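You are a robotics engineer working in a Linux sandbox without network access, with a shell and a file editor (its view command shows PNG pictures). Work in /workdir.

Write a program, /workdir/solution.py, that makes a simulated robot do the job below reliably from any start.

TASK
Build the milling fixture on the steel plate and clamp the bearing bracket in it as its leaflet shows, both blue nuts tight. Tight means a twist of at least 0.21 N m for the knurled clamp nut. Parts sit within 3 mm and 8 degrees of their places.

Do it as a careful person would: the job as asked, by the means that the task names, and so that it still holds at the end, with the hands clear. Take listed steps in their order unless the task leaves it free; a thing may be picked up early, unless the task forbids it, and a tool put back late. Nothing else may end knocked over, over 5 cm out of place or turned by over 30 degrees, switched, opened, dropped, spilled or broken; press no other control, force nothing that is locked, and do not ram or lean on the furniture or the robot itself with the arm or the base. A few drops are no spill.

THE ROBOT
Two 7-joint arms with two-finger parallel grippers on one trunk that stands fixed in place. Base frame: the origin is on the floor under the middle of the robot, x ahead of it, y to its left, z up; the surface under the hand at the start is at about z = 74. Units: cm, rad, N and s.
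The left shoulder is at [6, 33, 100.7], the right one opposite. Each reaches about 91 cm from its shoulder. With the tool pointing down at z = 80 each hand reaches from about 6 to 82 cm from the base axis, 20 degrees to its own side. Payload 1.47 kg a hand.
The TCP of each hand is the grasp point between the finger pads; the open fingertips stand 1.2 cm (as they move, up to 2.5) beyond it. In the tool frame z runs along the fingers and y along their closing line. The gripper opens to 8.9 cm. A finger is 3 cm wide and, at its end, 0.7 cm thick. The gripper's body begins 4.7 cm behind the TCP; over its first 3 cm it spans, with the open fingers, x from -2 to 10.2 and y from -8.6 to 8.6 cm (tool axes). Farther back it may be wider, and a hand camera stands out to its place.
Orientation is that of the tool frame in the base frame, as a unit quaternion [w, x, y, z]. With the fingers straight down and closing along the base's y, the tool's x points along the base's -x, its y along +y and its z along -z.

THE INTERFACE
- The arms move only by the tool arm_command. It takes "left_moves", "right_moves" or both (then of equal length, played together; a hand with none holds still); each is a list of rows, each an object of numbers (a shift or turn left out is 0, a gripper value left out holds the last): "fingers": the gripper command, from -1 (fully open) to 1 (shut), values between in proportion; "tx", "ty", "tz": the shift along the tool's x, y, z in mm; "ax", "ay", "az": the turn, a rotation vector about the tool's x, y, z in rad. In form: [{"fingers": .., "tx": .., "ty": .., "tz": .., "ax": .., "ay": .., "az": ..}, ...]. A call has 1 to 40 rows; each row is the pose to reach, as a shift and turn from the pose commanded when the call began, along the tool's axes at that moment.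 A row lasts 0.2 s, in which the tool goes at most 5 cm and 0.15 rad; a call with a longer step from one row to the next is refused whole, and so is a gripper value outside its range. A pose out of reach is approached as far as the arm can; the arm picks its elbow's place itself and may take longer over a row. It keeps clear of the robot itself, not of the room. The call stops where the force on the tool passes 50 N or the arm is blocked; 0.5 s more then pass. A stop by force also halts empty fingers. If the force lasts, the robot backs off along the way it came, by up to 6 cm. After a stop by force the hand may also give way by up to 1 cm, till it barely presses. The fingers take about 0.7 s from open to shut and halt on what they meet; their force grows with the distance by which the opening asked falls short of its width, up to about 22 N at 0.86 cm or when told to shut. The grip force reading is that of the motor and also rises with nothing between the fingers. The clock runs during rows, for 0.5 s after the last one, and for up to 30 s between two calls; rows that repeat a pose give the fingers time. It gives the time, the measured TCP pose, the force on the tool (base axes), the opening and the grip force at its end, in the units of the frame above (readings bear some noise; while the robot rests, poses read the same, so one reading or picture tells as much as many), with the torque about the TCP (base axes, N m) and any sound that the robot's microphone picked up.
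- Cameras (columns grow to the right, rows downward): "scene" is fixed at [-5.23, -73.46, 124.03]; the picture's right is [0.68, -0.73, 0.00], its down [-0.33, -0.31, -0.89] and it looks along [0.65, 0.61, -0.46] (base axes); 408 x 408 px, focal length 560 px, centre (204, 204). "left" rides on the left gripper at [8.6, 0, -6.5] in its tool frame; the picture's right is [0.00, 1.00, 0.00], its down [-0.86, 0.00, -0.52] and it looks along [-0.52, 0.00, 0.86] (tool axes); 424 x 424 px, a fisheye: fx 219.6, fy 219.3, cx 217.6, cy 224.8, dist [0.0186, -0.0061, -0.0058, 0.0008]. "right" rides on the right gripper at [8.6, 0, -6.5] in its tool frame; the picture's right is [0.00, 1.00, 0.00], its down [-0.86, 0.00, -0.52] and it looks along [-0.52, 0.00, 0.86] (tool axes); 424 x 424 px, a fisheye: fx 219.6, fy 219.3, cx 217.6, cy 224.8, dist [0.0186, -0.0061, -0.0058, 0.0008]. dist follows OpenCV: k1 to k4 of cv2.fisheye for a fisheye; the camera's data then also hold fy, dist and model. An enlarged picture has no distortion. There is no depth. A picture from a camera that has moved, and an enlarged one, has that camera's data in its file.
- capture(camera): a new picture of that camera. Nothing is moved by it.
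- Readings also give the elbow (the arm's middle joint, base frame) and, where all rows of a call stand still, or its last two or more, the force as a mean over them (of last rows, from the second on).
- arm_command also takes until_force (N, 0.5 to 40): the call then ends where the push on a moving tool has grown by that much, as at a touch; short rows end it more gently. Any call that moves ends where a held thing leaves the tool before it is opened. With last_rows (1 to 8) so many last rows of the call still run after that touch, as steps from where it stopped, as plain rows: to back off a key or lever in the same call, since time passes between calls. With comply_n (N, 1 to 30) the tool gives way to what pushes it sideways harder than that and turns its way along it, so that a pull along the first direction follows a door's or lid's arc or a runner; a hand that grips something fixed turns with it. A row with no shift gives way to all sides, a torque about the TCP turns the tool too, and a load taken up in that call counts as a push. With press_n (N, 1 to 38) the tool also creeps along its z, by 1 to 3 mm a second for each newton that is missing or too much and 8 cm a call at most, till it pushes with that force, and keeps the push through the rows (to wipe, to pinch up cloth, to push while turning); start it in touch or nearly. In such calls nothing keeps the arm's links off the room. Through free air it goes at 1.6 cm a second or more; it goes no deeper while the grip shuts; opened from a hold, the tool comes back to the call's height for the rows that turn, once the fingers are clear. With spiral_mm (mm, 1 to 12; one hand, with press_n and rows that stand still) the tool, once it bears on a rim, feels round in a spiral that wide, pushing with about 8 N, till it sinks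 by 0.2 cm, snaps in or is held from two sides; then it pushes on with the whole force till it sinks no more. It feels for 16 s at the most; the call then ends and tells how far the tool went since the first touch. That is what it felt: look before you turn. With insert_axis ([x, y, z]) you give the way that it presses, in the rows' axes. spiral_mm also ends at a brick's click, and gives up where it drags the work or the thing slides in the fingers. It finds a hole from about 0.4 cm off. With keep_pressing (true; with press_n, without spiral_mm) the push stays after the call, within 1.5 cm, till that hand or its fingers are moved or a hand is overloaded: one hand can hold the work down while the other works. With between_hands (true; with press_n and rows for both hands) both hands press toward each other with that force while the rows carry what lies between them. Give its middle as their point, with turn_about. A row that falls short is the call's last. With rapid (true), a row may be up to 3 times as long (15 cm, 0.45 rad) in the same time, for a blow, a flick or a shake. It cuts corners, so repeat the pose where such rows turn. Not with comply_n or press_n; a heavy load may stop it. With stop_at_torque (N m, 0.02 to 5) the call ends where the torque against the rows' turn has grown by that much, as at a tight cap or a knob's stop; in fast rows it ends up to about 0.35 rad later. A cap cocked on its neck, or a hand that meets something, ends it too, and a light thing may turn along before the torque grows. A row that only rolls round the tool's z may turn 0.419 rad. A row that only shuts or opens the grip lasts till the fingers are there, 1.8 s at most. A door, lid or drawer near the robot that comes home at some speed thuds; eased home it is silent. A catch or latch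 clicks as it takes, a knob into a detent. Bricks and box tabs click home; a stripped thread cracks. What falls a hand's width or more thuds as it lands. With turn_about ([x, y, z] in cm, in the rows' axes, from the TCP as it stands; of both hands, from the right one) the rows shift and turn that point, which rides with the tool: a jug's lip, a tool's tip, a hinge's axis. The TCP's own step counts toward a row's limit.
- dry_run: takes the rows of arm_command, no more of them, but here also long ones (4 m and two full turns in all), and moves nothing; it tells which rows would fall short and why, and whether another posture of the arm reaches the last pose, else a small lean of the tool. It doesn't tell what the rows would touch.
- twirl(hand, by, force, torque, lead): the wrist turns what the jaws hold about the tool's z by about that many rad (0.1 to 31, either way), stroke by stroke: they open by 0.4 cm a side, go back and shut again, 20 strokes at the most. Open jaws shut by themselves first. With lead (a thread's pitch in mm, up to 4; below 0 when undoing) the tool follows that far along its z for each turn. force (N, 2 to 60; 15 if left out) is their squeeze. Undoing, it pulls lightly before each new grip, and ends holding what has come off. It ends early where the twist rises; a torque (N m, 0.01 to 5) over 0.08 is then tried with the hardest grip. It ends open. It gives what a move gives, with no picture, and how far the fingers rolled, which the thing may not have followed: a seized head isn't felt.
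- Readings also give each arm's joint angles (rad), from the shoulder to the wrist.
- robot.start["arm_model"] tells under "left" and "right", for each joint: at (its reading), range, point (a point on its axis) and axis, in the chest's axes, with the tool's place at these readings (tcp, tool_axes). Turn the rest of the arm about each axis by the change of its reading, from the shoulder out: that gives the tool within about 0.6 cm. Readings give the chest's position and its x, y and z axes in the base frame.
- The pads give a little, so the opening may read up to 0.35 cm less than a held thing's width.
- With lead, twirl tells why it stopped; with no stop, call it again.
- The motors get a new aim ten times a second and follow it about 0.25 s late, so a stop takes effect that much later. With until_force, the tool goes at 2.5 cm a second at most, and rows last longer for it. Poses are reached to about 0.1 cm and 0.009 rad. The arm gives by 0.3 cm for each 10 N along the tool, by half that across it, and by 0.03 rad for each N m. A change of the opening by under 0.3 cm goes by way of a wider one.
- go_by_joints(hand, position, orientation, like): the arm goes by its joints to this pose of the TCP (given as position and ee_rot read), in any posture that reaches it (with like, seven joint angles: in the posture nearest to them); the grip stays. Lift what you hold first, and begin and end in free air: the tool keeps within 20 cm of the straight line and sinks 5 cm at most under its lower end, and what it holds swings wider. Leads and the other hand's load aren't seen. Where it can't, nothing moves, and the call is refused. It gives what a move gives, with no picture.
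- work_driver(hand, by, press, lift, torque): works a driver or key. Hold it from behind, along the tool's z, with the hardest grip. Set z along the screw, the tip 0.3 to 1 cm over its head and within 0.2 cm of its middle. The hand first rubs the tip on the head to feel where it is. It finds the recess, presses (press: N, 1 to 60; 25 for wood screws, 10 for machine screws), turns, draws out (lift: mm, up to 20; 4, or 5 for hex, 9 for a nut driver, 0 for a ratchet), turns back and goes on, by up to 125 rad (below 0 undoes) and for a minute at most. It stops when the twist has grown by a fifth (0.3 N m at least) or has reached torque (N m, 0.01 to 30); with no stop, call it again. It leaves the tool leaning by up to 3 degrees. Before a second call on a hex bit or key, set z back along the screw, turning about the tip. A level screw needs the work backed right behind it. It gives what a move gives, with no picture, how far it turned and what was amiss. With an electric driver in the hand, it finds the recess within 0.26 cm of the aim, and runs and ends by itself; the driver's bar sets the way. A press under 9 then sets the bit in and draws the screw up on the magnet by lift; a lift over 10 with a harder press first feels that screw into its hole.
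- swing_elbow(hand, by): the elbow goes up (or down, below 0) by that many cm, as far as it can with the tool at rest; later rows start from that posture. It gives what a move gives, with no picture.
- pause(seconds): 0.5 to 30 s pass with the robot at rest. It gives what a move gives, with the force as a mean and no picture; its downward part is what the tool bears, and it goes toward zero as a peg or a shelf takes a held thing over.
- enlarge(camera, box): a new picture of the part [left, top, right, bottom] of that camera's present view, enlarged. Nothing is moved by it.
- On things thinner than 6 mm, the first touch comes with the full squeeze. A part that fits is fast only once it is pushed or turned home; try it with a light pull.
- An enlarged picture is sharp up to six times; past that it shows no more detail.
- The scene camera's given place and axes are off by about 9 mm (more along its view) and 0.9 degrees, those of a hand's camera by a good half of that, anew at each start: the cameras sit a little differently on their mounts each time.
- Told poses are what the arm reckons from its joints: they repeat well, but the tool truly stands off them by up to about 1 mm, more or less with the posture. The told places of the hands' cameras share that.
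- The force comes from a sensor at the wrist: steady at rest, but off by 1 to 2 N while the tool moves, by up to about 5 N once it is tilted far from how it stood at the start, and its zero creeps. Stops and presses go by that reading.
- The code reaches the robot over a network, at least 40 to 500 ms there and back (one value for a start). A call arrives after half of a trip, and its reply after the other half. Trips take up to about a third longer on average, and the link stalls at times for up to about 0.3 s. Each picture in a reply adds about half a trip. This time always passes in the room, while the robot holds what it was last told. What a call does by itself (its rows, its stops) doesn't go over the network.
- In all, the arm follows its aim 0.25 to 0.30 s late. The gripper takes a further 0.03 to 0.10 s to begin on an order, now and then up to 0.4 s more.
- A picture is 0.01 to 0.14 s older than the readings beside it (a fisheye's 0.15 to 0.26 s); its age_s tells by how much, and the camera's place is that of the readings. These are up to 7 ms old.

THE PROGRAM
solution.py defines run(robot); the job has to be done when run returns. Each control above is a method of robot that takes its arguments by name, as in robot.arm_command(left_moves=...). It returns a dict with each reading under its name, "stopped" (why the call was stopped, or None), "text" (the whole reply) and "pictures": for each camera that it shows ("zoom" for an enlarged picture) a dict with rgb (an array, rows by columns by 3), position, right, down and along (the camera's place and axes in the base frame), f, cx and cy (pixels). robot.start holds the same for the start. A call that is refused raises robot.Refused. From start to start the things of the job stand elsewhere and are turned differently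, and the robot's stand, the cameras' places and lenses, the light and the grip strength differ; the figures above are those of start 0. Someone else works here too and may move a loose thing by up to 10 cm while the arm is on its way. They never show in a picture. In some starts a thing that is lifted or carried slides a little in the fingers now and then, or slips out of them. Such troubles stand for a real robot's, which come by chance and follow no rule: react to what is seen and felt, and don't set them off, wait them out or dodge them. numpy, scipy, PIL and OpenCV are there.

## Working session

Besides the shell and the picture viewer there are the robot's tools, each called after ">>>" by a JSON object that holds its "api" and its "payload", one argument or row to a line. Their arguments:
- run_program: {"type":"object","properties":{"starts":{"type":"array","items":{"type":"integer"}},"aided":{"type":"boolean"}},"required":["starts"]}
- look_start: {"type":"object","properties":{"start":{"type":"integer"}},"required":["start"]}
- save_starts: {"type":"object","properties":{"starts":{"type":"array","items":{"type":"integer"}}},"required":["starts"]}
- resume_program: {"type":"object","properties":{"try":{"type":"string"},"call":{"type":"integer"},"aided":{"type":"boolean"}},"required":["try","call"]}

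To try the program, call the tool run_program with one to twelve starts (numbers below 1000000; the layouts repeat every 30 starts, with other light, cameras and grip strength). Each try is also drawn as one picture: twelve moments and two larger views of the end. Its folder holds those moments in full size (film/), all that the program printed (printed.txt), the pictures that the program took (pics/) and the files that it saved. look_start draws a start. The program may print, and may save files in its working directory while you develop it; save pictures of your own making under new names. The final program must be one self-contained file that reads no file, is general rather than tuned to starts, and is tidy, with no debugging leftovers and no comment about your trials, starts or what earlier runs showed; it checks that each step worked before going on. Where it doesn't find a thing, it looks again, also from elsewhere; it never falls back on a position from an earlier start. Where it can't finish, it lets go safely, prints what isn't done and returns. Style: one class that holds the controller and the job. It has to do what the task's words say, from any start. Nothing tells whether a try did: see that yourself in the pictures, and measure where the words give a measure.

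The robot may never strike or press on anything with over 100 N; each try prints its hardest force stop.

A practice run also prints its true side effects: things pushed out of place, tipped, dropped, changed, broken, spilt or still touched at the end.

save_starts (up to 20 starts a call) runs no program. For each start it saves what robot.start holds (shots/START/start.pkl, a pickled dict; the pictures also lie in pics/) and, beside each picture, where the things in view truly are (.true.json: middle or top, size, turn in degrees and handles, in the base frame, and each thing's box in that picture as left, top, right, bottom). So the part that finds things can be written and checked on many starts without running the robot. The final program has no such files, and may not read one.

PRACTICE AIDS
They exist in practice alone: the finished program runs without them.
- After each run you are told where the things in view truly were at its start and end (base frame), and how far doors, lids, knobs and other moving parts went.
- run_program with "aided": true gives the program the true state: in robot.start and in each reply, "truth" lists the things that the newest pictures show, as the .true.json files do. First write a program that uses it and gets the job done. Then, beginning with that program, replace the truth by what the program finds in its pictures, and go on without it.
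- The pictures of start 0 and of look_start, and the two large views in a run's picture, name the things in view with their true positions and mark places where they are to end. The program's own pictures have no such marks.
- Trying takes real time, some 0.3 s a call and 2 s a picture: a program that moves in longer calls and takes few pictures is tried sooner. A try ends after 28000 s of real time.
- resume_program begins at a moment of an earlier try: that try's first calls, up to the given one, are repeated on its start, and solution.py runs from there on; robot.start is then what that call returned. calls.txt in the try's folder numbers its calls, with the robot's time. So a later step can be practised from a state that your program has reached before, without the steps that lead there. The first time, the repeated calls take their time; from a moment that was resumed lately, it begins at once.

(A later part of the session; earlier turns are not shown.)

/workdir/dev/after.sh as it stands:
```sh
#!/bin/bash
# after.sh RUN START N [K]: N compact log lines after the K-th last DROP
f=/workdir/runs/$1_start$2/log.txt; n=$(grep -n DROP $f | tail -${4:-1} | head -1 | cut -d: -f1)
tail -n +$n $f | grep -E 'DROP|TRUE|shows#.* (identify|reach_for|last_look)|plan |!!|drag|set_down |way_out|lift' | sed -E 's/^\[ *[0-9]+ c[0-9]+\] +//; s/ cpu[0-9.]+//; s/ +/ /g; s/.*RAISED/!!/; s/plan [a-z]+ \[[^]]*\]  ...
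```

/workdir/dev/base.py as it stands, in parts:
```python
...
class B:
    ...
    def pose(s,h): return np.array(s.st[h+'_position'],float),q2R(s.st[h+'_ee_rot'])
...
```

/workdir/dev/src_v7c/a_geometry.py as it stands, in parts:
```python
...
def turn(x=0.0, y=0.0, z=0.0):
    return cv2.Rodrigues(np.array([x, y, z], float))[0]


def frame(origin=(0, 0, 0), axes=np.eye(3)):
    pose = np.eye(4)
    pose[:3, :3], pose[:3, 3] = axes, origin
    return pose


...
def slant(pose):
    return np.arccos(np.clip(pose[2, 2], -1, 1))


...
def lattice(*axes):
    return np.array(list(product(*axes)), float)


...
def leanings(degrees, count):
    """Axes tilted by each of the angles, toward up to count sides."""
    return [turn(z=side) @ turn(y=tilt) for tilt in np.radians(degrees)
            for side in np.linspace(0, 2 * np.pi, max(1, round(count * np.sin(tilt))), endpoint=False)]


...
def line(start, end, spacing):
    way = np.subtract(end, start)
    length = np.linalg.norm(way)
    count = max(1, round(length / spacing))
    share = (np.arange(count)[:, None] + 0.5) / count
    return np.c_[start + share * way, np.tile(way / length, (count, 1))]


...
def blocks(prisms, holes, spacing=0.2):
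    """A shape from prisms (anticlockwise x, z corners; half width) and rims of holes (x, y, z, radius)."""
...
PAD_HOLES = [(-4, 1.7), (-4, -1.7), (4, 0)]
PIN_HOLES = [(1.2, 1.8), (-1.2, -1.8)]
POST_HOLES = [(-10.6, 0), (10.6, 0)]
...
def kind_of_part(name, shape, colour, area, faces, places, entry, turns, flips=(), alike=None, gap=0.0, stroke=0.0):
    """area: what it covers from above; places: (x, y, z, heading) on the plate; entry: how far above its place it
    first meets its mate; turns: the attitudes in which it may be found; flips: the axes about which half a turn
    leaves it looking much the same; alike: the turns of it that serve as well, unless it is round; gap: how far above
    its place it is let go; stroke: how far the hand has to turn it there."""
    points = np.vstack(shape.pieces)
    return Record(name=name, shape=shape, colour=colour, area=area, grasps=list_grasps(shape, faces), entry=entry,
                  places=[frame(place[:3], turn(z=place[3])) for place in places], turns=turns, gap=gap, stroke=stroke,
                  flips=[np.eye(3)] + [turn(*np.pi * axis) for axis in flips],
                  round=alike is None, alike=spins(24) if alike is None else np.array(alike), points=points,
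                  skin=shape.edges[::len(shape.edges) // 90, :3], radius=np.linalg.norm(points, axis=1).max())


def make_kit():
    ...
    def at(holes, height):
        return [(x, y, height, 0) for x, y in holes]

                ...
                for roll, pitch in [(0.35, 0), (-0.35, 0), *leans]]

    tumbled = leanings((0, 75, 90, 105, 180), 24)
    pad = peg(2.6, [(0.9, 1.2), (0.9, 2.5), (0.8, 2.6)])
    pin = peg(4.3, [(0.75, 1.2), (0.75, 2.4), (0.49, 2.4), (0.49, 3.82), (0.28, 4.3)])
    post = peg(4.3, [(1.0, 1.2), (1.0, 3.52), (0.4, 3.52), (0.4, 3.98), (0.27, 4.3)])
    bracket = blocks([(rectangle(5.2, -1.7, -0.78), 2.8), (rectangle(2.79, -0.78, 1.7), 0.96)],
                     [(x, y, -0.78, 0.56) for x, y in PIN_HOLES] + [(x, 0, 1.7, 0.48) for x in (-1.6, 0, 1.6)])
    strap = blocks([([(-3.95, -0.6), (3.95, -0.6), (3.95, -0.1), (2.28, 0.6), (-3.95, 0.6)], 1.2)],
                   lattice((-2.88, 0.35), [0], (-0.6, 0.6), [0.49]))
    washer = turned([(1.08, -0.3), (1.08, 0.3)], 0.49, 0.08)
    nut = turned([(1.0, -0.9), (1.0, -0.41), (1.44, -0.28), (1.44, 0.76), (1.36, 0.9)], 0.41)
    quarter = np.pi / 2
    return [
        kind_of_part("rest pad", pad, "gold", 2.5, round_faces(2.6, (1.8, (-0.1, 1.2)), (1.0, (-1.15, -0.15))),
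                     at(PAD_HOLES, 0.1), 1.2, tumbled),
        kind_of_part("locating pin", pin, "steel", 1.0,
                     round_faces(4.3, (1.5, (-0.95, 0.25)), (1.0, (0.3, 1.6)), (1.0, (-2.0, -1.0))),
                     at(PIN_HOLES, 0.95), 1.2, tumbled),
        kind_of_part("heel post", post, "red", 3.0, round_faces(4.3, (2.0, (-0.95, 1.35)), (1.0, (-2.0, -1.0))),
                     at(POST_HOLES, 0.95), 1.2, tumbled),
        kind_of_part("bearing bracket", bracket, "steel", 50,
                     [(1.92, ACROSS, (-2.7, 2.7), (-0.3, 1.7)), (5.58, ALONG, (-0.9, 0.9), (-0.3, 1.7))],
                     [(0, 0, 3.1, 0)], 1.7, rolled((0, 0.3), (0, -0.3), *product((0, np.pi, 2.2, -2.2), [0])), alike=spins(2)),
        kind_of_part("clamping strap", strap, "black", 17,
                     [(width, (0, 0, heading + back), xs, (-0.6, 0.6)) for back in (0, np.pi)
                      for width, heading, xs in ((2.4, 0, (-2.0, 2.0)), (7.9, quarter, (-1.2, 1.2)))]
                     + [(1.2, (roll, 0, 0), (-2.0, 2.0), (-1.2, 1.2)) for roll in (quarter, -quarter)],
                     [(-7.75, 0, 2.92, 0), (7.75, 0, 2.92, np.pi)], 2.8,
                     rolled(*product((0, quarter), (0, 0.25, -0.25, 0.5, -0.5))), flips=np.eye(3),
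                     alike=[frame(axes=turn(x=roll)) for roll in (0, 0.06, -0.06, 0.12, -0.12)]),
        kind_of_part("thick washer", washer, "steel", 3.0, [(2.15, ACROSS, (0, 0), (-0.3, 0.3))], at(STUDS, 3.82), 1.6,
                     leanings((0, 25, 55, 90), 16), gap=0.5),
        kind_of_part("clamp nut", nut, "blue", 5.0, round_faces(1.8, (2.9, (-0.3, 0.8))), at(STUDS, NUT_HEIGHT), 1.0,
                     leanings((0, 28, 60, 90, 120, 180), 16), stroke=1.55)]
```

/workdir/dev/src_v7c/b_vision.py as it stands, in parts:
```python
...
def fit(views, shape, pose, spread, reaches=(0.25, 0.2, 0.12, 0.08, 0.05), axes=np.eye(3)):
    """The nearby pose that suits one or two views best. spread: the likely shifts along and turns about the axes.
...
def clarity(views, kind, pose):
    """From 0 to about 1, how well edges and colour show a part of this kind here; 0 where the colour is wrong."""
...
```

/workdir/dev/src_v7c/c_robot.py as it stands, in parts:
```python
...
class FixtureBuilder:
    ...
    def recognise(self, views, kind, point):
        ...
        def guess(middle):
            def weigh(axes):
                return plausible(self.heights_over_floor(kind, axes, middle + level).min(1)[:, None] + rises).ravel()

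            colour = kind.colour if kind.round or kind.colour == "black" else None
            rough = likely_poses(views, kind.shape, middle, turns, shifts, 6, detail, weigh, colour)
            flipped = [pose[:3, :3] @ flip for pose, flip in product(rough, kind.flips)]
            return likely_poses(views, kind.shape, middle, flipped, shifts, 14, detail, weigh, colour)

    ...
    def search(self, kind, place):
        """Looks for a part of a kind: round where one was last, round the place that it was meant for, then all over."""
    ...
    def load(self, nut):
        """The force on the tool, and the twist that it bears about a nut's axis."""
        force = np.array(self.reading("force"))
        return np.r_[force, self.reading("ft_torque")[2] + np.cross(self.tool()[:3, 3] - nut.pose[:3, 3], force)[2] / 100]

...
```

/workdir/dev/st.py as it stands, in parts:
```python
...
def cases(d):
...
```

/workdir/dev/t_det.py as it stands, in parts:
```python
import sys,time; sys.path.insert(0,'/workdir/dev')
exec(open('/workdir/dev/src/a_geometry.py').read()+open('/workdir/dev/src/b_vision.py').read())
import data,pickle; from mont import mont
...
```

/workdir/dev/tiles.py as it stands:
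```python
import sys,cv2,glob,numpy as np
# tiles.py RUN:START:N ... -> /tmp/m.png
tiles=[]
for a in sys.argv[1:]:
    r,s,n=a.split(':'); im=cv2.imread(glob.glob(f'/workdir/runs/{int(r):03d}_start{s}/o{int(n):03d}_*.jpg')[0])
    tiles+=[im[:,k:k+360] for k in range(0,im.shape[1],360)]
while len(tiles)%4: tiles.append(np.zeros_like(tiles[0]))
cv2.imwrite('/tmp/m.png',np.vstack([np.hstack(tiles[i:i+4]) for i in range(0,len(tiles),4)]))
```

View /tmp/m.png

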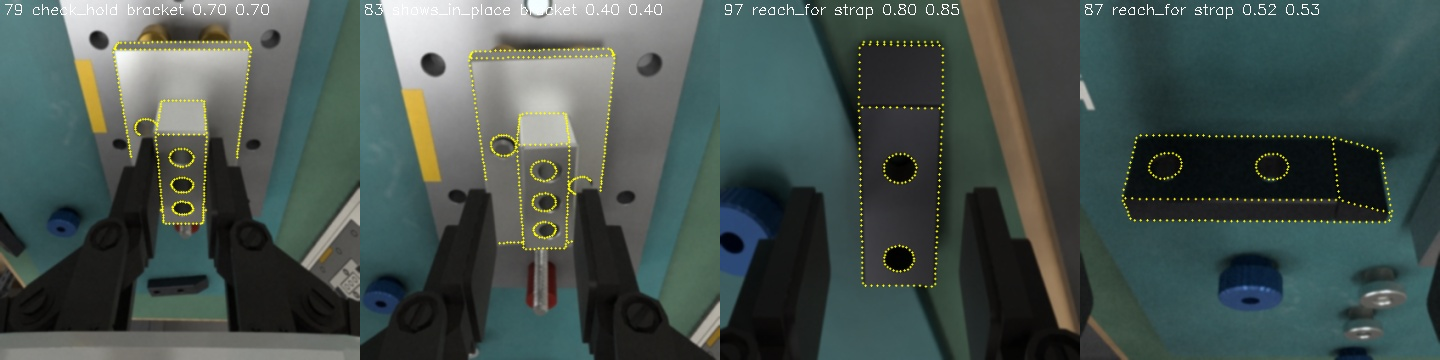

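```bash
cd /workdir && grep -H -E "shows#.* shows_in_place (pin|strap)" runs/01[467]_*/log.txt runs/02[01]_*/log.txt | grep -E "trueT1[0-9][0-9]" | sed 's/runs.//; s/.log.txt//' | cut -c1-170; echo; echo "identify cases whose tilt disagrees with truth (err<0.6):"; python3 - <<'EOF'
import glob,re
for f in sorted(glob.glob('/workdir/runs/01[467]_*/log.txt')+glob.glob('/workdir/runs/02[01]_*/log.txt')):
    for l in open(f):
        m=re.search(r'shows#(\d+) identify (\w+) \[.*?\] T(\d+) ([\d.]+) /([\d.]+).*err \[(.*?)\] trueT(\d+)',l)
        if m and m[2]!='washer' and float(m[5])>0.37:
            e=sum(float(x)**2 for x in m[6].split())**.5
            if e<0.9 and abs(int(m[3])-int(m[7]))>25: print(f[14:26],m[1],m[2],'T',m[3],'true',m[7],m[4],m[5],'err %.2f'%e)
EOF
grep -n -E "pin" runs/021_start330/log.txt | grep -E "shows#.*(identify|reach_for|shows_in)|plan|DROP|set_down" | cut -c1-200
```

```text
021_start330:[ 543 c294]    shows#56 shows_in_place pin [60.28 -6.72 77.77] T0 0.27 /0.29 LOW err [0.08 0.08 0.27] trueT180
021_start330:[ 548 c297]    shows#57 shows_in_place pin [60.25 -6.74 77.75] T0 0.49 /0.49  err [0.05 0.06 0.25] trueT180
021_start335:[ 869 c423]    shows#88 shows_in_place strap [66.94  9.99 79.74] T1 0.57 /0.67  err [-0.06  0.19 -0.06] trueT179
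021_start338:[ 784 c393]    shows#82 shows_in_place strap [67.09  9.76 79.72] T0 0.60 /0.66  err [-0.01 -0.04  0.02] trueT178

identify cases whose tilt disagrees with truth (err<0.6):
021_start331 174 nut T 0 true 180 0.57 0.69 err 0.32
021_start335 82 strap T 5 true 180 0.61 0.65 err 0.26
021_start337 87 strap T 3 true 180 0.67 0.79 err 0.22
021_start338 76 strap T 0 true 180 0.58 0.62 err 0.06
021_start340 124 nut T 26 true 72 0.33 0.45 err 0.29
36:[ 266 c151]    shows#12 identify pin [49.33  0.82 76.95] T0 0.74 /0.78  err [0.03 0.12 0.05] trueT0
38:[ 283 c159]    shows#13 identify pin [74.87 11.9  74.74] T91 0.34 /0.46  err [-0.73  0.1   0.04] trueT90
40:[ 300 c167]    shows#14 identify pin [ 76.24 -38.08  74.94] T77 0.18 /0.20 LOW err [ 26.94 -38.78  -1.96] trueT0
42:[ 310 c173]    shows#15 identify pin [43.75 -6.71 75.58] T88 0.27 /0.27 LOW err [-5.55 -7.41 -1.32] trueT0
44:[ 322 c179]    shows#16 identify pin [82.3  -0.48 74.85] T83 0.20 /0.21 LOW err [  6.7  -12.28   0.15] trueT90
46:[ 332 c185]    shows#17 identify pin [49.25  0.57 76.97] T7 0.32 /0.35 LOW err [-0.05 -0.13  0.07] trueT0
47:[ 342 c191]    shows#18 identify pin [49.33  0.83 76.95] T0 0.75 /0.79  err [0.03 0.13 0.05] trueT0
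129:[ 454 c252] plan pin [1.2  1.8  0.95] T0 => pin[49.33  0.83 76.95] T0 left cost 0.7 w1.0 tool [49.04  1.   79.8  -0.52  0.17 -0.  ] rest -  cpu7.2
130:[ 466 c256]    shows#41 reach_for pin [49.28  0.61 76.95] T0 0.73 /0.77  err [-0.02 -0.09  0.05] trueT0
146:[ 486 c269]    shows#46 shows_in_place pin [63.86 -9.26 77.75] T0 0.58 /0.58  err [ 0.06 -0.06  0.05] trueT0
151:[ 486 c269] plan pin [-1.2  -1.8   0.95] T0 => pin[74.87 11.9  74.74] T91 left cost 3.5 w1.0 tool [72.86 11.88 76.89  0.01  0.71 -0.  ] rest -  cpu1.6
152:[ 492 c273]    shows#47 reach_for pin [74.93 11.78 74.75] T91 0.53 /0.65  err [-0.67 -0.02  0.05] trueT90
180:[ 543 c294]    shows#56 shows_in_place pin [60.28 -6.72 77.77] T0 0.27 /0.29 LOW err [0.08 0.08 0.27] trueT180
181:[ 548 c297]    shows#57 shows_in_place pin [60.25 -6.74 77.75] T0 0.49 /0.49  err [0.05 0.06 0.25] trueT180
```

```bash
cd /workdir && sed -n 152,181p runs/021_start330/log.txt | grep -E "shows#|check_hold|arm_command|carry" | cut -c1-170; python3 dev/tiles.py 021:330:13 021:330:47 021:330:52 021:335:82 021:338:76 021:331:174 021:330:56 021:330:57
```

```text
[ 492 c273]    shows#47 reach_for pin [74.93 11.78 74.75] T91 0.53 /0.65  err [-0.67 -0.02  0.05] trueT90
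[ 494 c275]      arm_command {'until_force': 6} -> [72.89 11.76 76.89] F [0.  1.4 1.4] M [-0.17  0.12 -0.15] w 2.08 g 0.0 | None
[ 497 c277]      arm_command {'until_force': 12} -> [72.94 11.73 79.34] F [0.  1.3 0.7] M [-0.16  0.1  -0.14] w 0.99 g 27.6 | None
[ 506 c279] carry [60.22 -6.73 77.75] T0 2.0 0.0 => [60.22 -6.73 77.75] T0 course [58.55 -8.1  81.76 -2.44 -0.87  0.01] cpu0.2
[ 506 c280]    shows#48 check_hold pin [60.18 -6.62 79.74] T0 0.34 /0.34 LOW err [-0.02  0.08  0.74] trueT179
[ 506 c280]    shows#49 check_hold pin [60.16 -6.64 79.38] T0 0.32 /0.32 LOW err [-0.04  0.06  0.38] trueT179
[ 506 c280]    shows#50 check_hold pin [60.16 -6.63 78.92] T0 0.32 /0.32 LOW err [-0.04  0.07 -0.08] trueT179
[ 506 c280]    shows#51 check_hold pin [59.88 -6.84 79.08] T24 0.33 /0.33 LOW err [-0.32 -0.14  0.08] trueT179
[ 506 c280] check_hold => 0.04 grip [0.12 0.02 2.94] axis [-0.77 -0.01 -0.64] w 0.99 cpu0.7
[ 508 c283]      arm_command {'until_force': 6} -> [58.49 -8.19 80.21] F [0.3 0.9 2. ] M [-0.21  0.08 -0.14] w 0.99 g 28.0 | stopped in row 15 (left hand): the force on t
[ 516 c286] carry [60.22 -6.73 77.75] T0 2.0 0.0 => [60.22 -6.73 77.75] T0 course [58.55 -8.14 81.71 -2.43 -0.88  0.01] cpu0.3
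[ 516 c287]    shows#52 check_hold pin [60.23 -6.72 79.69] T0 0.33 /0.33 LOW err [0.03 0.08 0.69] trueT179
[ 516 c287]    shows#53 check_hold pin [60.23 -6.72 79.33] T0 0.34 /0.34 LOW err [0.03 0.08 0.33] trueT179
[ 516 c287]    shows#54 check_hold pin [60.19 -6.66 78.88] T0 0.32 /0.32 LOW err [-0.01  0.14 -0.12] trueT179
[ 516 c287]    shows#55 check_hold pin [60.22 -6.73 79.69] T0 0.33 /0.33 LOW err [0.02 0.07 0.69] trueT179
[ 516 c287] check_hold => 0.02 grip [ 0.13 -0.    2.95] axis [-0.77 -0.   -0.64] w 0.96 cpu0.6
[ 518 c290]      arm_command {'until_force': 6} -> [58.51 -8.19 80.23] F [0.6 1.2 1.6] M [-0.15  0.07 -0.1 ] w 0.99 g 27.7 | stopped in row 14 (left hand): the force on t
[ 522 c291]      arm_command {'press_n': 9, 'spiral_mm': 4, 'insert_axis': [0.7693916914986152, 0.004904664335783376, 0.6387584592947892]} -> [58.06 -8.38 80.01] F [ 4.7 
[ 543 c294]    shows#56 shows_in_place pin [60.28 -6.72 77.77] T0 0.27 /0.29 LOW err [0.08 0.08 0.27] trueT180
[ 548 c297]    shows#57 shows_in_place pin [60.25 -6.74 77.75] T0 0.49 /0.49  err [0.05 0.06 0.25] trueT180
```

View /tmp/m.png

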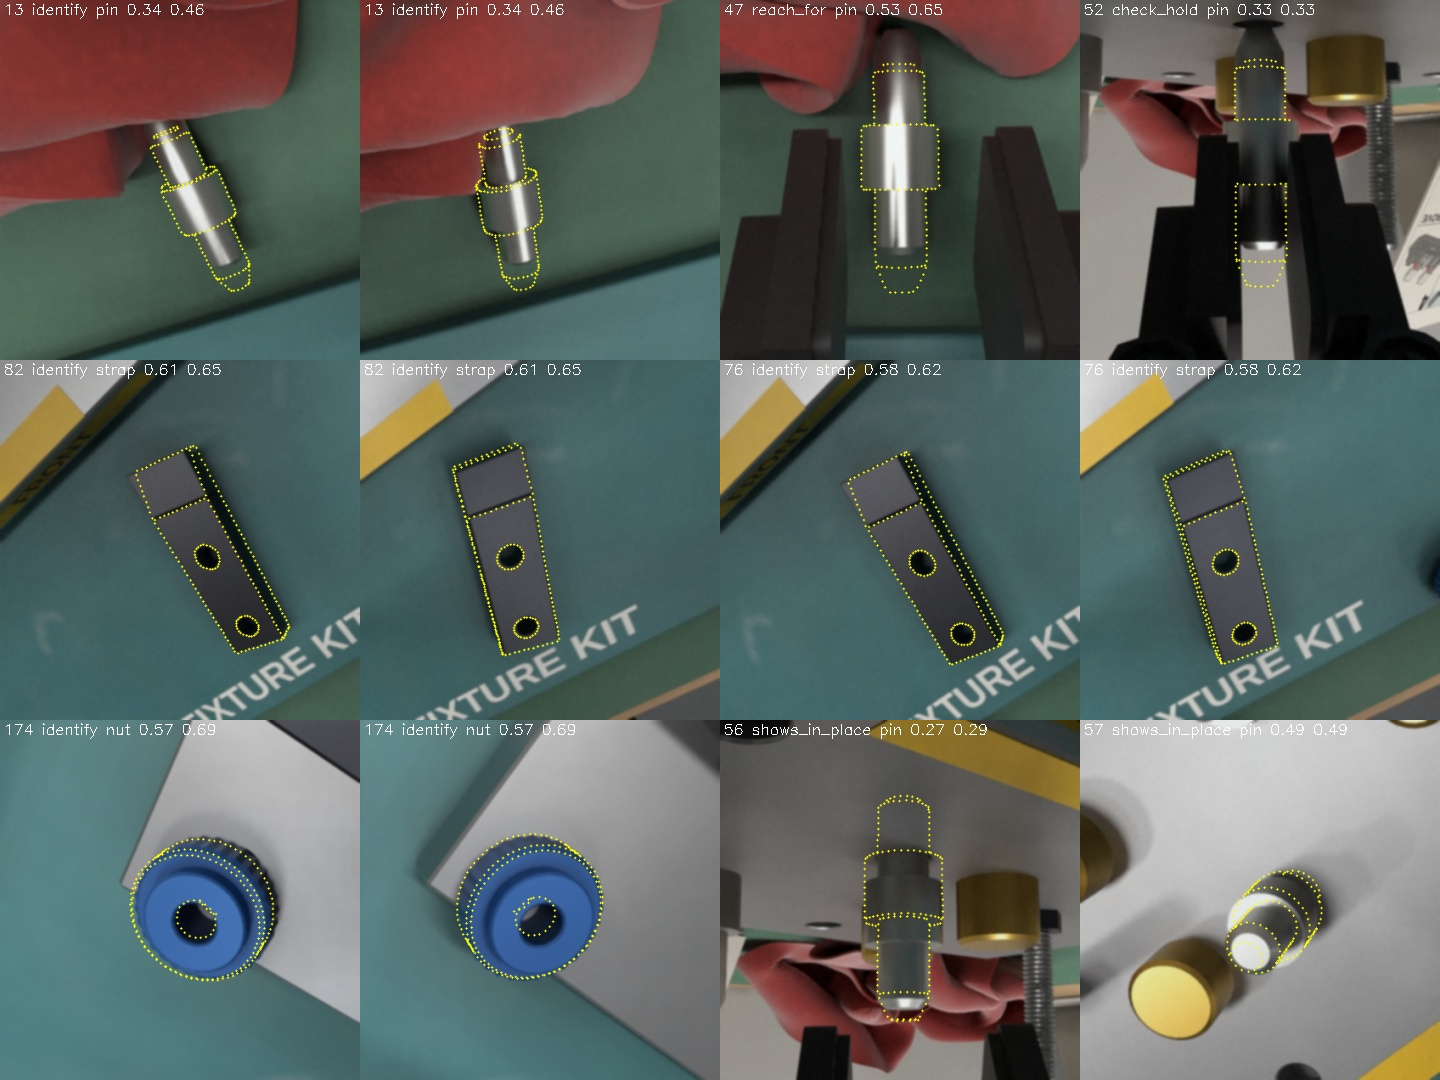

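```bash
cd /workdir/dev && python3 - <<'EOF'
p='src/a_geometry.py'; s=open(p).read()
s=s.replace("""    strap = blocks([([(-3.95, -0.6), (3.95, -0.6), (3.95, -0.1), (2.28, 0.6), (-3.95, 0.6)], 1.2)],
                   lattice((-2.88, 0.35), [0], (-0.6, 0.6), [0.49]))
""","""    strap = blocks([([(-3.95, -0.6), (3.95, -0.6), (3.95, -0.1), (2.28, 0.6), (-3.95, 0.6)], 1.2)],
                   lattice((-2.88, 0.35), [0], (-0.6, 0.6), [0.49]))
    seam = [(2.28, -1.2, 0.6), (2.28, -1.2, -0.6), (2.28, 1.2, -0.6), (2.28, 1.2, 0.6)]
    strap.edges = np.vstack([strap.edges, *(line(start, end, 0.2) for start, end in zip(seam, seam[1:]))])
""")
s=s.replace("flips=[np.eye(3)] + [turn(*np.pi * axis) for axis in flips],","flips=[frame((0, 0, 2 * height), turn(*np.pi * np.array(axis))) for *axis, height in flips],")
s=s.replace("""flips: the axes about which half a turn
    leaves it looking much the same; alike""","""flips: the axes (x, y, z, height) about which
    half a turn leaves it looking much the same; alike""")
s=s.replace("at(PAD_HOLES, 0.1), 1.2, tumbled),","at(PAD_HOLES, 0.1), 1.2, tumbled, [(1, 0, 0, 0.55)]),")
s=s.replace("at(PIN_HOLES, 0.95), 1.2, tumbled),","at(PIN_HOLES, 0.95), 1.2, tumbled, [(1, 0, 0, -0.35)]),")
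s=s.replace("at(POST_HOLES, 0.95), 1.2, tumbled),","at(POST_HOLES, 0.95), 1.2, tumbled, [(1, 0, 0, 0.21)]),")
s=s.replace("flips=np.eye(3),","np.eye(3, 4),")
s=s.replace("leanings((0, 28, 60, 90, 120, 180), 16), stroke=1.55)]","leanings((0, 28, 60, 90, 120, 180), 16), [(1, 0, 0, 0.25)], stroke=1.55)]")
open(p,'w').write(s)
p='src/c_robot.py'; s=open(p).read()
s=s.replace("flipped = [pose[:3, :3] @ flip for pose, flip in product(rough, kind.flips)]","flipped = [(pose @ flip)[:3, :3] for pose, flip in product(rough, [np.eye(4), *kind.flips])]")
open(p,'w').write(s)
EOF
cat > t_flip.py <<'EOF'
from st import *
import glob
out=[]
for d in sorted(sum((glob.glob('/workdir/runs/'+p) for p in sys.argv[2:]),[])):
    if not os.path.exists(d+'/cases.pkl'): continue
    C=cases(d); prev=None
    for c in C:
        k=c['k']; key=(c['where'],tuple(c['views'][0]['key'][0]),c['views'][0]['key'][1]); same=key==prev; prev=key
        if same or not c['truth'] or not k.flips: continue
        ts=[t for t in c['truth'] if t['name'].split()[-1]==c['kind'].split()[-1]]
        if not ts: continue
        t=min(ts,key=lambda t:np.linalg.norm(c['pose'][:3,3]-t['centre'])); e=np.linalg.norm(c['pose'][:3,3]-t['centre'])
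        if e>0.9: continue
        try: vs=c['get']()
        except KeyError: continue
        sp=[.15]*3+[.03]*3
        f=lambda p: fit(vs,k.shape,p,sp,(0.2,0.12,0.08,0.05))
        a=max(clarity(vs,k,p) for p in (c['pose'],f(c['pose']))); b=max(clarity(vs,k,f(c['pose']@fl)) for fl in k.flips)
        out.append((c['kind'].split()[-1],c['where'],a,b,e,abs(np.degrees(slant(c['pose']))-t['tilt']),d[-12:],c['n'],t['tilt']))
pickle.dump(out,open(sys.argv[1],'wb'))
EOF
(python3 t_flip.py /tmp/f1.pkl '021_*' '014_*' &  python3 t_flip.py /tmp/f2.pkl '020_*' '016_*'; wait); cat > /tmp/b.py <<'EOF'
import pickle,numpy as np
o=pickle.load(open('/tmp/f1.pkl','rb'))+pickle.load(open('/tmp/f2.pkl','rb'))
for k in sorted(set(x[0] for x in o)):
  for w in ('identify','reach_for','check_hold','shows_in_place'):
    T=[x for x in o if x[0]==k and x[1]==w and x[4]<0.45 and x[5]<25 and x[2]>0.3]
    if T: print(k,w,len(T),np.percentile([x[2]-x[3] for x in T],[0,1,5,25,50]).round(2),[(x[6][-7:],x[7]) for x in T if x[2]-x[3]<-0.02][:5])
print('WRONG');
for x in o:
    if (x[5]>150 or x[6]=='021_start330' and x[7] in(13,47)) : print(x[0],x[1],'%.2f %.2f'%x[2:4],x[6:8])
EOF
python3 /tmp/b.py
```

```text
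nut identify 134 [-0.08 -0.07  0.    0.23  0.28] [('tart332', 140), ('tart332', 161), ('tart335', 128), ('tart175', 112), ('tart306', 153)]
nut reach_for 158 [-0.17 -0.13  0.15  0.24  0.29] [('tart332', 147), ('tart332', 153), ('tart335', 135), ('tart340', 140), ('tart340', 146)]
nut check_hold 91 [0.03 0.04 0.1  0.29 0.32] []
nut shows_in_place 129 [0.14 0.15 0.18 0.23 0.27] []
pad identify 192 [0.21 0.21 0.26 0.33 0.35] []
pad reach_for 187 [0.1  0.21 0.26 0.32 0.35] []
pad check_hold 212 [0.27 0.28 0.3  0.34 0.38] []
pad shows_in_place 144 [0.19 0.21 0.23 0.27 0.32] []
pin identify 165 [0.03 0.06 0.11 0.16 0.18] []
pin reach_for 140 [0.04 0.05 0.06 0.15 0.17] []
pin check_hold 134 [0.08 0.1  0.12 0.2  0.24] []
pin shows_in_place 92 [0.08 0.09 0.11 0.14 0.15] []
post identify 139 [0.08 0.09 0.1  0.19 0.22] []
post reach_for 114 [0.1  0.12 0.14 0.18 0.21] []
post check_hold 117 [0.08 0.09 0.11 0.15 0.16] []
post shows_in_place 90 [0.04 0.04 0.1  0.14 0.16] []
strap identify 220 [-0.15 -0.04  0.05  0.08  0.1 ] [('tart333', 80), ('tart308', 98), ('tart310', 107)]
strap reach_for 179 [-0.23  0.01  0.05  0.09  0.11] [('tart333', 81), ('tart341', 99)]
strap check_hold 163 [-0.23  0.02  0.04  0.07  0.09] [('tart333', 82)]
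strap shows_in_place 78 [-0.01 -0.    0.02  0.09  0.11] []
WRONG
pin identify 0.46 0.56 ('021_start330', 13)
pin reach_for 0.65 0.81 ('021_start330', 47)
pin check_hold 0.35 0.61 ('021_start330', 48)
pin check_hold 0.33 0.59 ('021_start330', 52)
pin shows_in_place 0.30 0.19 ('021_start330', 56)
pin shows_in_place 0.50 0.47 ('021_start330', 57)
nut identify 0.74 0.67 ('021_start331', 174)
nut reach_for 0.78 0.83 ('021_start331', 175)
nut check_hold 0.67 0.78 ('021_start331', 176)
nut shows_in_place 0.45 0.42 ('021_start331', 180)
strap identify 0.64 0.68 ('021_start335', 82)
strap reach_for 0.67 0.75 ('021_start335', 83)
strap check_hold 0.61 0.75 ('021_start335', 84)
strap shows_in_place 0.74 0.87 ('021_start335', 88)
strap identify 0.79 0.81 ('021_start337', 87)
strap identify 0.70 0.71 ('021_start338', 76)
strap reach_for 0.75 0.86 ('021_start338', 77)
strap check_hold 0.62 0.78 ('021_start338', 78)
strap shows_in_place 0.66 0.78 ('021_start338', 82)
```

```bash
cd /workdir && n=$(grep -n "shows#97 " runs/021_start337/log.txt | cut -d: -f1); sed -n "$((n-1)),$((n+9))p" runs/021_start337/log.txt | cut -c1-260; c=$(sed -n "${n}p" runs/021_start337/log.txt | sed -E 's/.* c([0-9]+)\].*/\1/'); awk -v c=$c '$1>=c && $1<=c+9' runs/021_start337/joints.txt | cut -c1-70; sed -n "$((c+4)),$((c+9))p" runs/021_start337/calls.txt | cut -c1-300; for s in 334 336; do echo "== $s"; dev/after.sh 021 $s 30; done
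```

```text
[ 911 c455] plan strap [-7.75  0.    2.92] T0 => strap[ 45.97 -24.8   75.06] T13 left cost 1.0 w2.4 tool [ 45.59 -24.42  77.34  -1.92   0.1    0.21] rest -  cpu54.9
[ 946 c459]    shows#97 reach_for strap [ 45.9  -25.03  75.07] T13 0.80 /0.85  err [ 0.   -0.13 -0.03] trueT13
[ 948 c461]      arm_command {'until_force': 6} -> [ 45.52 -24.68  77.37] F [-0.5  0.2 -1.4] M [-0.07 -0.12  0.  ] w 3.48 g 0.1 | None
[ 950 c461] reach_for strap[ 45.9  -25.03  75.07] T13 left cost 1.0 w2.4 tool [ 45.59 -24.42  77.34  -1.92   0.1    0.21] rest - => [ 44.94 -24.45  80.31] T167  cpu0.3
[ 951 c462] way_out strap[ 45.9  -25.03  75.07] T13 => [0. 0. 0.] T0  cpu0.0
[ 951 c463]      arm_command {'until_force': 12} -> [ 44.97 -24.43  80.31] F [-0.5  0.4 -2.8] M [-0.1  -0.09 -0.01] w 2.4 g 28.2 | None
[ 954 c463] lift strap[ 45.9  -25.03  75.07] T13 [ 44.94 -24.45  80.31] T167 => True  cpu0.0
[ 954 c463] pick strap[ 45.9  -25.03  75.07] T13 left cost 1.0 w2.4 tool [ 45.59 -24.42  77.34  -1.92   0.1    0.21] rest - =>  grip [-0.04  0.    2.35] axis [ 0.18  0.   -0.98] w 2.40 F [-0.5  0.4 -2.8] cpu0.4
[ 954 c465]      arm_command {} -> [ 56.74 -11.34  85.82] F [2.2 2.6 0.1] M [-0.32  0.21 -0.07] w 0.0 g 22.5 | stopped in row 9 (left hand): the held thing left the tool; the comman
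[ 954 c465]    ODD {'heard': 'thud'}
[ 958 c466] !! carry [67.01 -0.1  79.72] T0 3.6 0.0 RAISED the clamping strap slipped out of the fingers
460 left reach_for [ 44.97 -24.41  80.34] [ 0.55  0.91  0.61  1.39 -0.
461 left reach_for [ 45.52 -24.68  77.37] [ 0.57  0.97  0.58  1.36 -0.
462 left pick [ 45.56 -24.69  77.38] [ 0.58  0.97  0.58  1.35 -0.72  0
463 left lift [ 44.97 -24.43  80.31] [ 0.56  0.91  0.6   1.39 -0.7   0
465 left carry [ 56.74 -11.34  85.82] [ 0.22  0.81  0.68  1.41 -0.51  
466 left carry [ 56.45 -11.51  85.7 ] [ 0.22  0.81  0.68  1.42 -0.51  
468 left search [45.19 -6.84 95.79] [ 0.45  0.19  0.45  1.92 -0.4   0.
463 953.8 s arm_command
464 954.1 s dry_run
465 956.5 s arm_command
466 957.8 s arm_command
467 958.1 s dry_run
468 962.6 s arm_command
== 334
!! DROP washer uv [ 6.46 -0.22] h 10.4
!! the thick washer slipped out of the fingers
TRUE [([-7.5, -0.1, 3.9], 0), ([3.8, -0.6, 3.3], 24)]
shows#125 identify washer [ 60.68 -31.58 76.24] T23 0.27 /0.33 LOW err [ -5.82 -19.68 -3.86] trueT24
shows#126 identify washer [ 60.7 -26.03 76.36] T26 0.28 /0.34 LOW err [ -5.8 -14.13 -3.74] trueT24
shows#127 identify washer [ 82.84 -34.31 75.1 ] T93 0.36 /0.36 LOW err [ 16.34 -22.41 -5. ] trueT24
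shows#128 identify washer [ 81.76 -34.21 75.1 ] T94 0.30 /0.30 LOW err [ 15.26 -22.31 -5. ] trueT24
shows#129 identify washer [ 65.73 -13. 77.68] T60 0.28 /0.28 LOW err [-0.77 -1.1 -2.42] trueT24
shows#130 identify washer [ 67.14 -15.66 80.51] T58 0.29 /0.29 LOW err [ 0.64 -3.76 0.41] trueT24
shows#131 identify washer [ 66.81 -19.34 79.5 ] T91 0.35 /0.35 LOW err [ 0.31 -7.44 -0.6 ] trueT24
shows#132 identify washer [ 67.09 -20.61 77.53] T82 0.44 /0.47 err [ 0.59 -8.71 -2.57] trueT24
shows#133 identify washer [ 66.57 -12.04 80.14] T24 0.68 /0.68 err [ 0.07 -0.14 0.04] trueT24
plan => 
!! no thick washer was found that a hand can take
TRUE [([-7.5, -0.1, 3.9], 0), ([3.8, -0.6, 3.3], 24)]
shows#134 identify washer [ 60. -26.17 75.97] T26 0.30 /0.36 LOW err [ -6.5 -14.27 -4.13] trueT24
shows#135 identify washer [ 60.11 -31.65 76.05] T26 0.28 /0.34 LOW err [ -6.39 -19.75 -4.05] trueT24
shows#136 identify washer [ 85.49 -13.91 75.1 ] T85 0.53 /0.53 err [18.99 -2.01 -5. ] trueT24
shows#137 identify washer [91.46 -3.62 78.44] T90 0.17 /0.17 LOW err [24.46 -3.02 -2.26] trueT0
shows#138 identify washer [ 67.98 -18.77 79.8 ] T83 0.26 /0.29 LOW err [ 1.48 -6.87 -0.3 ] trueT24
shows#139 identify washer [ 69.99 -12.23 78.44] T66 0.53 /0.53 err [ 3.49 -0.33 -1.66] trueT24
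shows#140 identify washer [ 70.89 -10.71 80.45] T62 0.38 /0.38 LOW err [4.39 1.19 0.35] trueT24
shows#141 identify washer [71.46 22.02 77.26] T91 0.25 /0.28 LOW err [ 4.46 22.62 -3.44] trueT0
shows#142 identify washer [73.36 3.29 77.64] T92 0.26 /0.29 LOW err [ 6.36 3.89 -3.06] trueT0
TRUE [([-7.5, -0.1, 3.9], 0), ([3.8, -0.6, 3.3], 24)]
shows#143 identify washer [ 60.66 -31.57 76.31] T28 0.27 /0.33 LOW err [ -5.84 -19.67 -3.79] trueT24
shows#144 identify washer [ 60.7 -26.09 76.41] T27 0.27 /0.33 LOW err [ -5.8 -14.19 -3.69] trueT24
shows#145 identify washer [ 85.51 -13.94 75.1 ] T95 0.53 /0.53 err [19.01 -2.04 -5. ] trueT24
shows#146 identify washer [66.01 4.38 77.72] T90 0.41 /0.45 err [-0.99 4.98 -2.98] trueT0
shows#147 identify washer [ 67.41 -12.5 80.14] T56 0.38 /0.38 LOW err [ 0.91 -0.6 0.04] trueT24
== 336
!! DROP washer uv [-3.58 -1.42] h 8.8
!! the thick washer slipped out of the fingers
TRUE [([-4.0, -2.0, 3.1], 154), ([23.5, -7.2, -0.9], 0)]
shows#128 identify washer [ 65.7 -10.77 76.3 ] T26 0.26 /0.32 LOW err [0.7 5.73 0.4 ] trueT0
shows#129 identify washer [88.24 11.76 75.1 ] T93 0.40 /0.40 LOW err [18.24 0.76 -4.8 ] trueT154
shows#130 identify washer [61.75 24.87 77.13] T62 0.17 /0.19 LOW err [-8.25 13.87 -2.77] trueT154
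shows#131 identify washer [69.89 11. 80.03] T26 0.61 /0.61 err [-0.11 0. 0.13] trueT154
shows#132 identify washer [69.89 10.99 80.01] T26 0.66 /0.66 err [-0.11 -0.01 0.11] trueT154
plan => washer[ 65.11 -16.49 75.97] T0 left cost 2.2 w2.1 tool [ 65.37 -16.75 78.18 -0.78 0.35 0. ] rest - 
shows#133 reach_for washer [ 64.93 -16.49 75.97] T0 0.70 /0.82 err [-0.07 0.01 0.07] trueT0
way_out washer[ 64.93 -16.49 75.97] T0 => [0. 0. 0.] T0 
lift washer[ 64.93 -16.49 75.97] T0 [ 65.19 -16.74 80.68] T160 => True 
plan => 
!! no thick washer was found that a hand can take
TRUE [([-3.9, -2.0, 3.1], 154), ([-7.3, -0.0, 3.9], 0)]
shows#139 identify washer [ 65.68 -16.35 76.25] T28 0.25 /0.31 LOW err [ -4.32 -27.25 -3.65] trueT154
shows#140 identify washer [ 65.66 -10.88 76.23] T27 0.25 /0.31 LOW err [ -4.34 -21.78 -3.67] trueT154
shows#141 identify washer [75.08 2.5 81.09] T87 0.35 /0.35 LOW err [ 5.08 -8.4 1.19] trueT154
shows#142 identify washer [74.57 2.98 79.05] T91 0.35 /0.35 LOW err [ 4.57 -7.92 -0.85] trueT154
shows#143 identify washer [90.31 2.68 75.1 ] T92 0.36 /0.39 LOW err [ 18.31 -11.62 -5.6 ] trueT0
shows#144 identify washer [90.34 2.47 75.1 ] T93 0.32 /0.35 LOW err [ 18.34 -11.83 -5.6 ] trueT0
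shows#145 identify washer [72.01 -5.59 78. ] T82 0.38 /0.38 LOW err [ 2.01 -16.49 -1.9 ] trueT154
shows#146 identify washer [72.19 -5.36 77.6 ] T90 0.42 /0.45 err [ 2.19 -16.26 -2.3 ] trueT154
shows#147 identify washer [78.45 18.26 77.82] T95 0.45 /0.48 err [ 6.45 3.96 -2.88] trueT0
shows#148 identify washer [76.47 36.27 77.33] T92 0.26 /0.28 LOW err [ 4.47 21.97 -3.37] trueT0
shows#149 identify washer [ 94.53 -26.23 75.13] T101 0.45 /0.50 err [ 24.53 -37.13 -4.77] trueT154
plan => washer[78.45 18.26 77.82] T95 left cost 7.7 w2.1 tool [79.36 18.86 79.97 0.05 0.07 -0.26] rest [57.08 0.93 75.67] T34 
shows#150 reach_for washer [78.36 18.55 77.82] T95 0.18 /0.18 LOW err [ 6.36 4.25 -2.88] trueT0
!! the thick washer is not as it was
TRUE [([-3.9, -2.0, 3.1], 154), ([-7.3, -0.0, 3.9], 0)]
```

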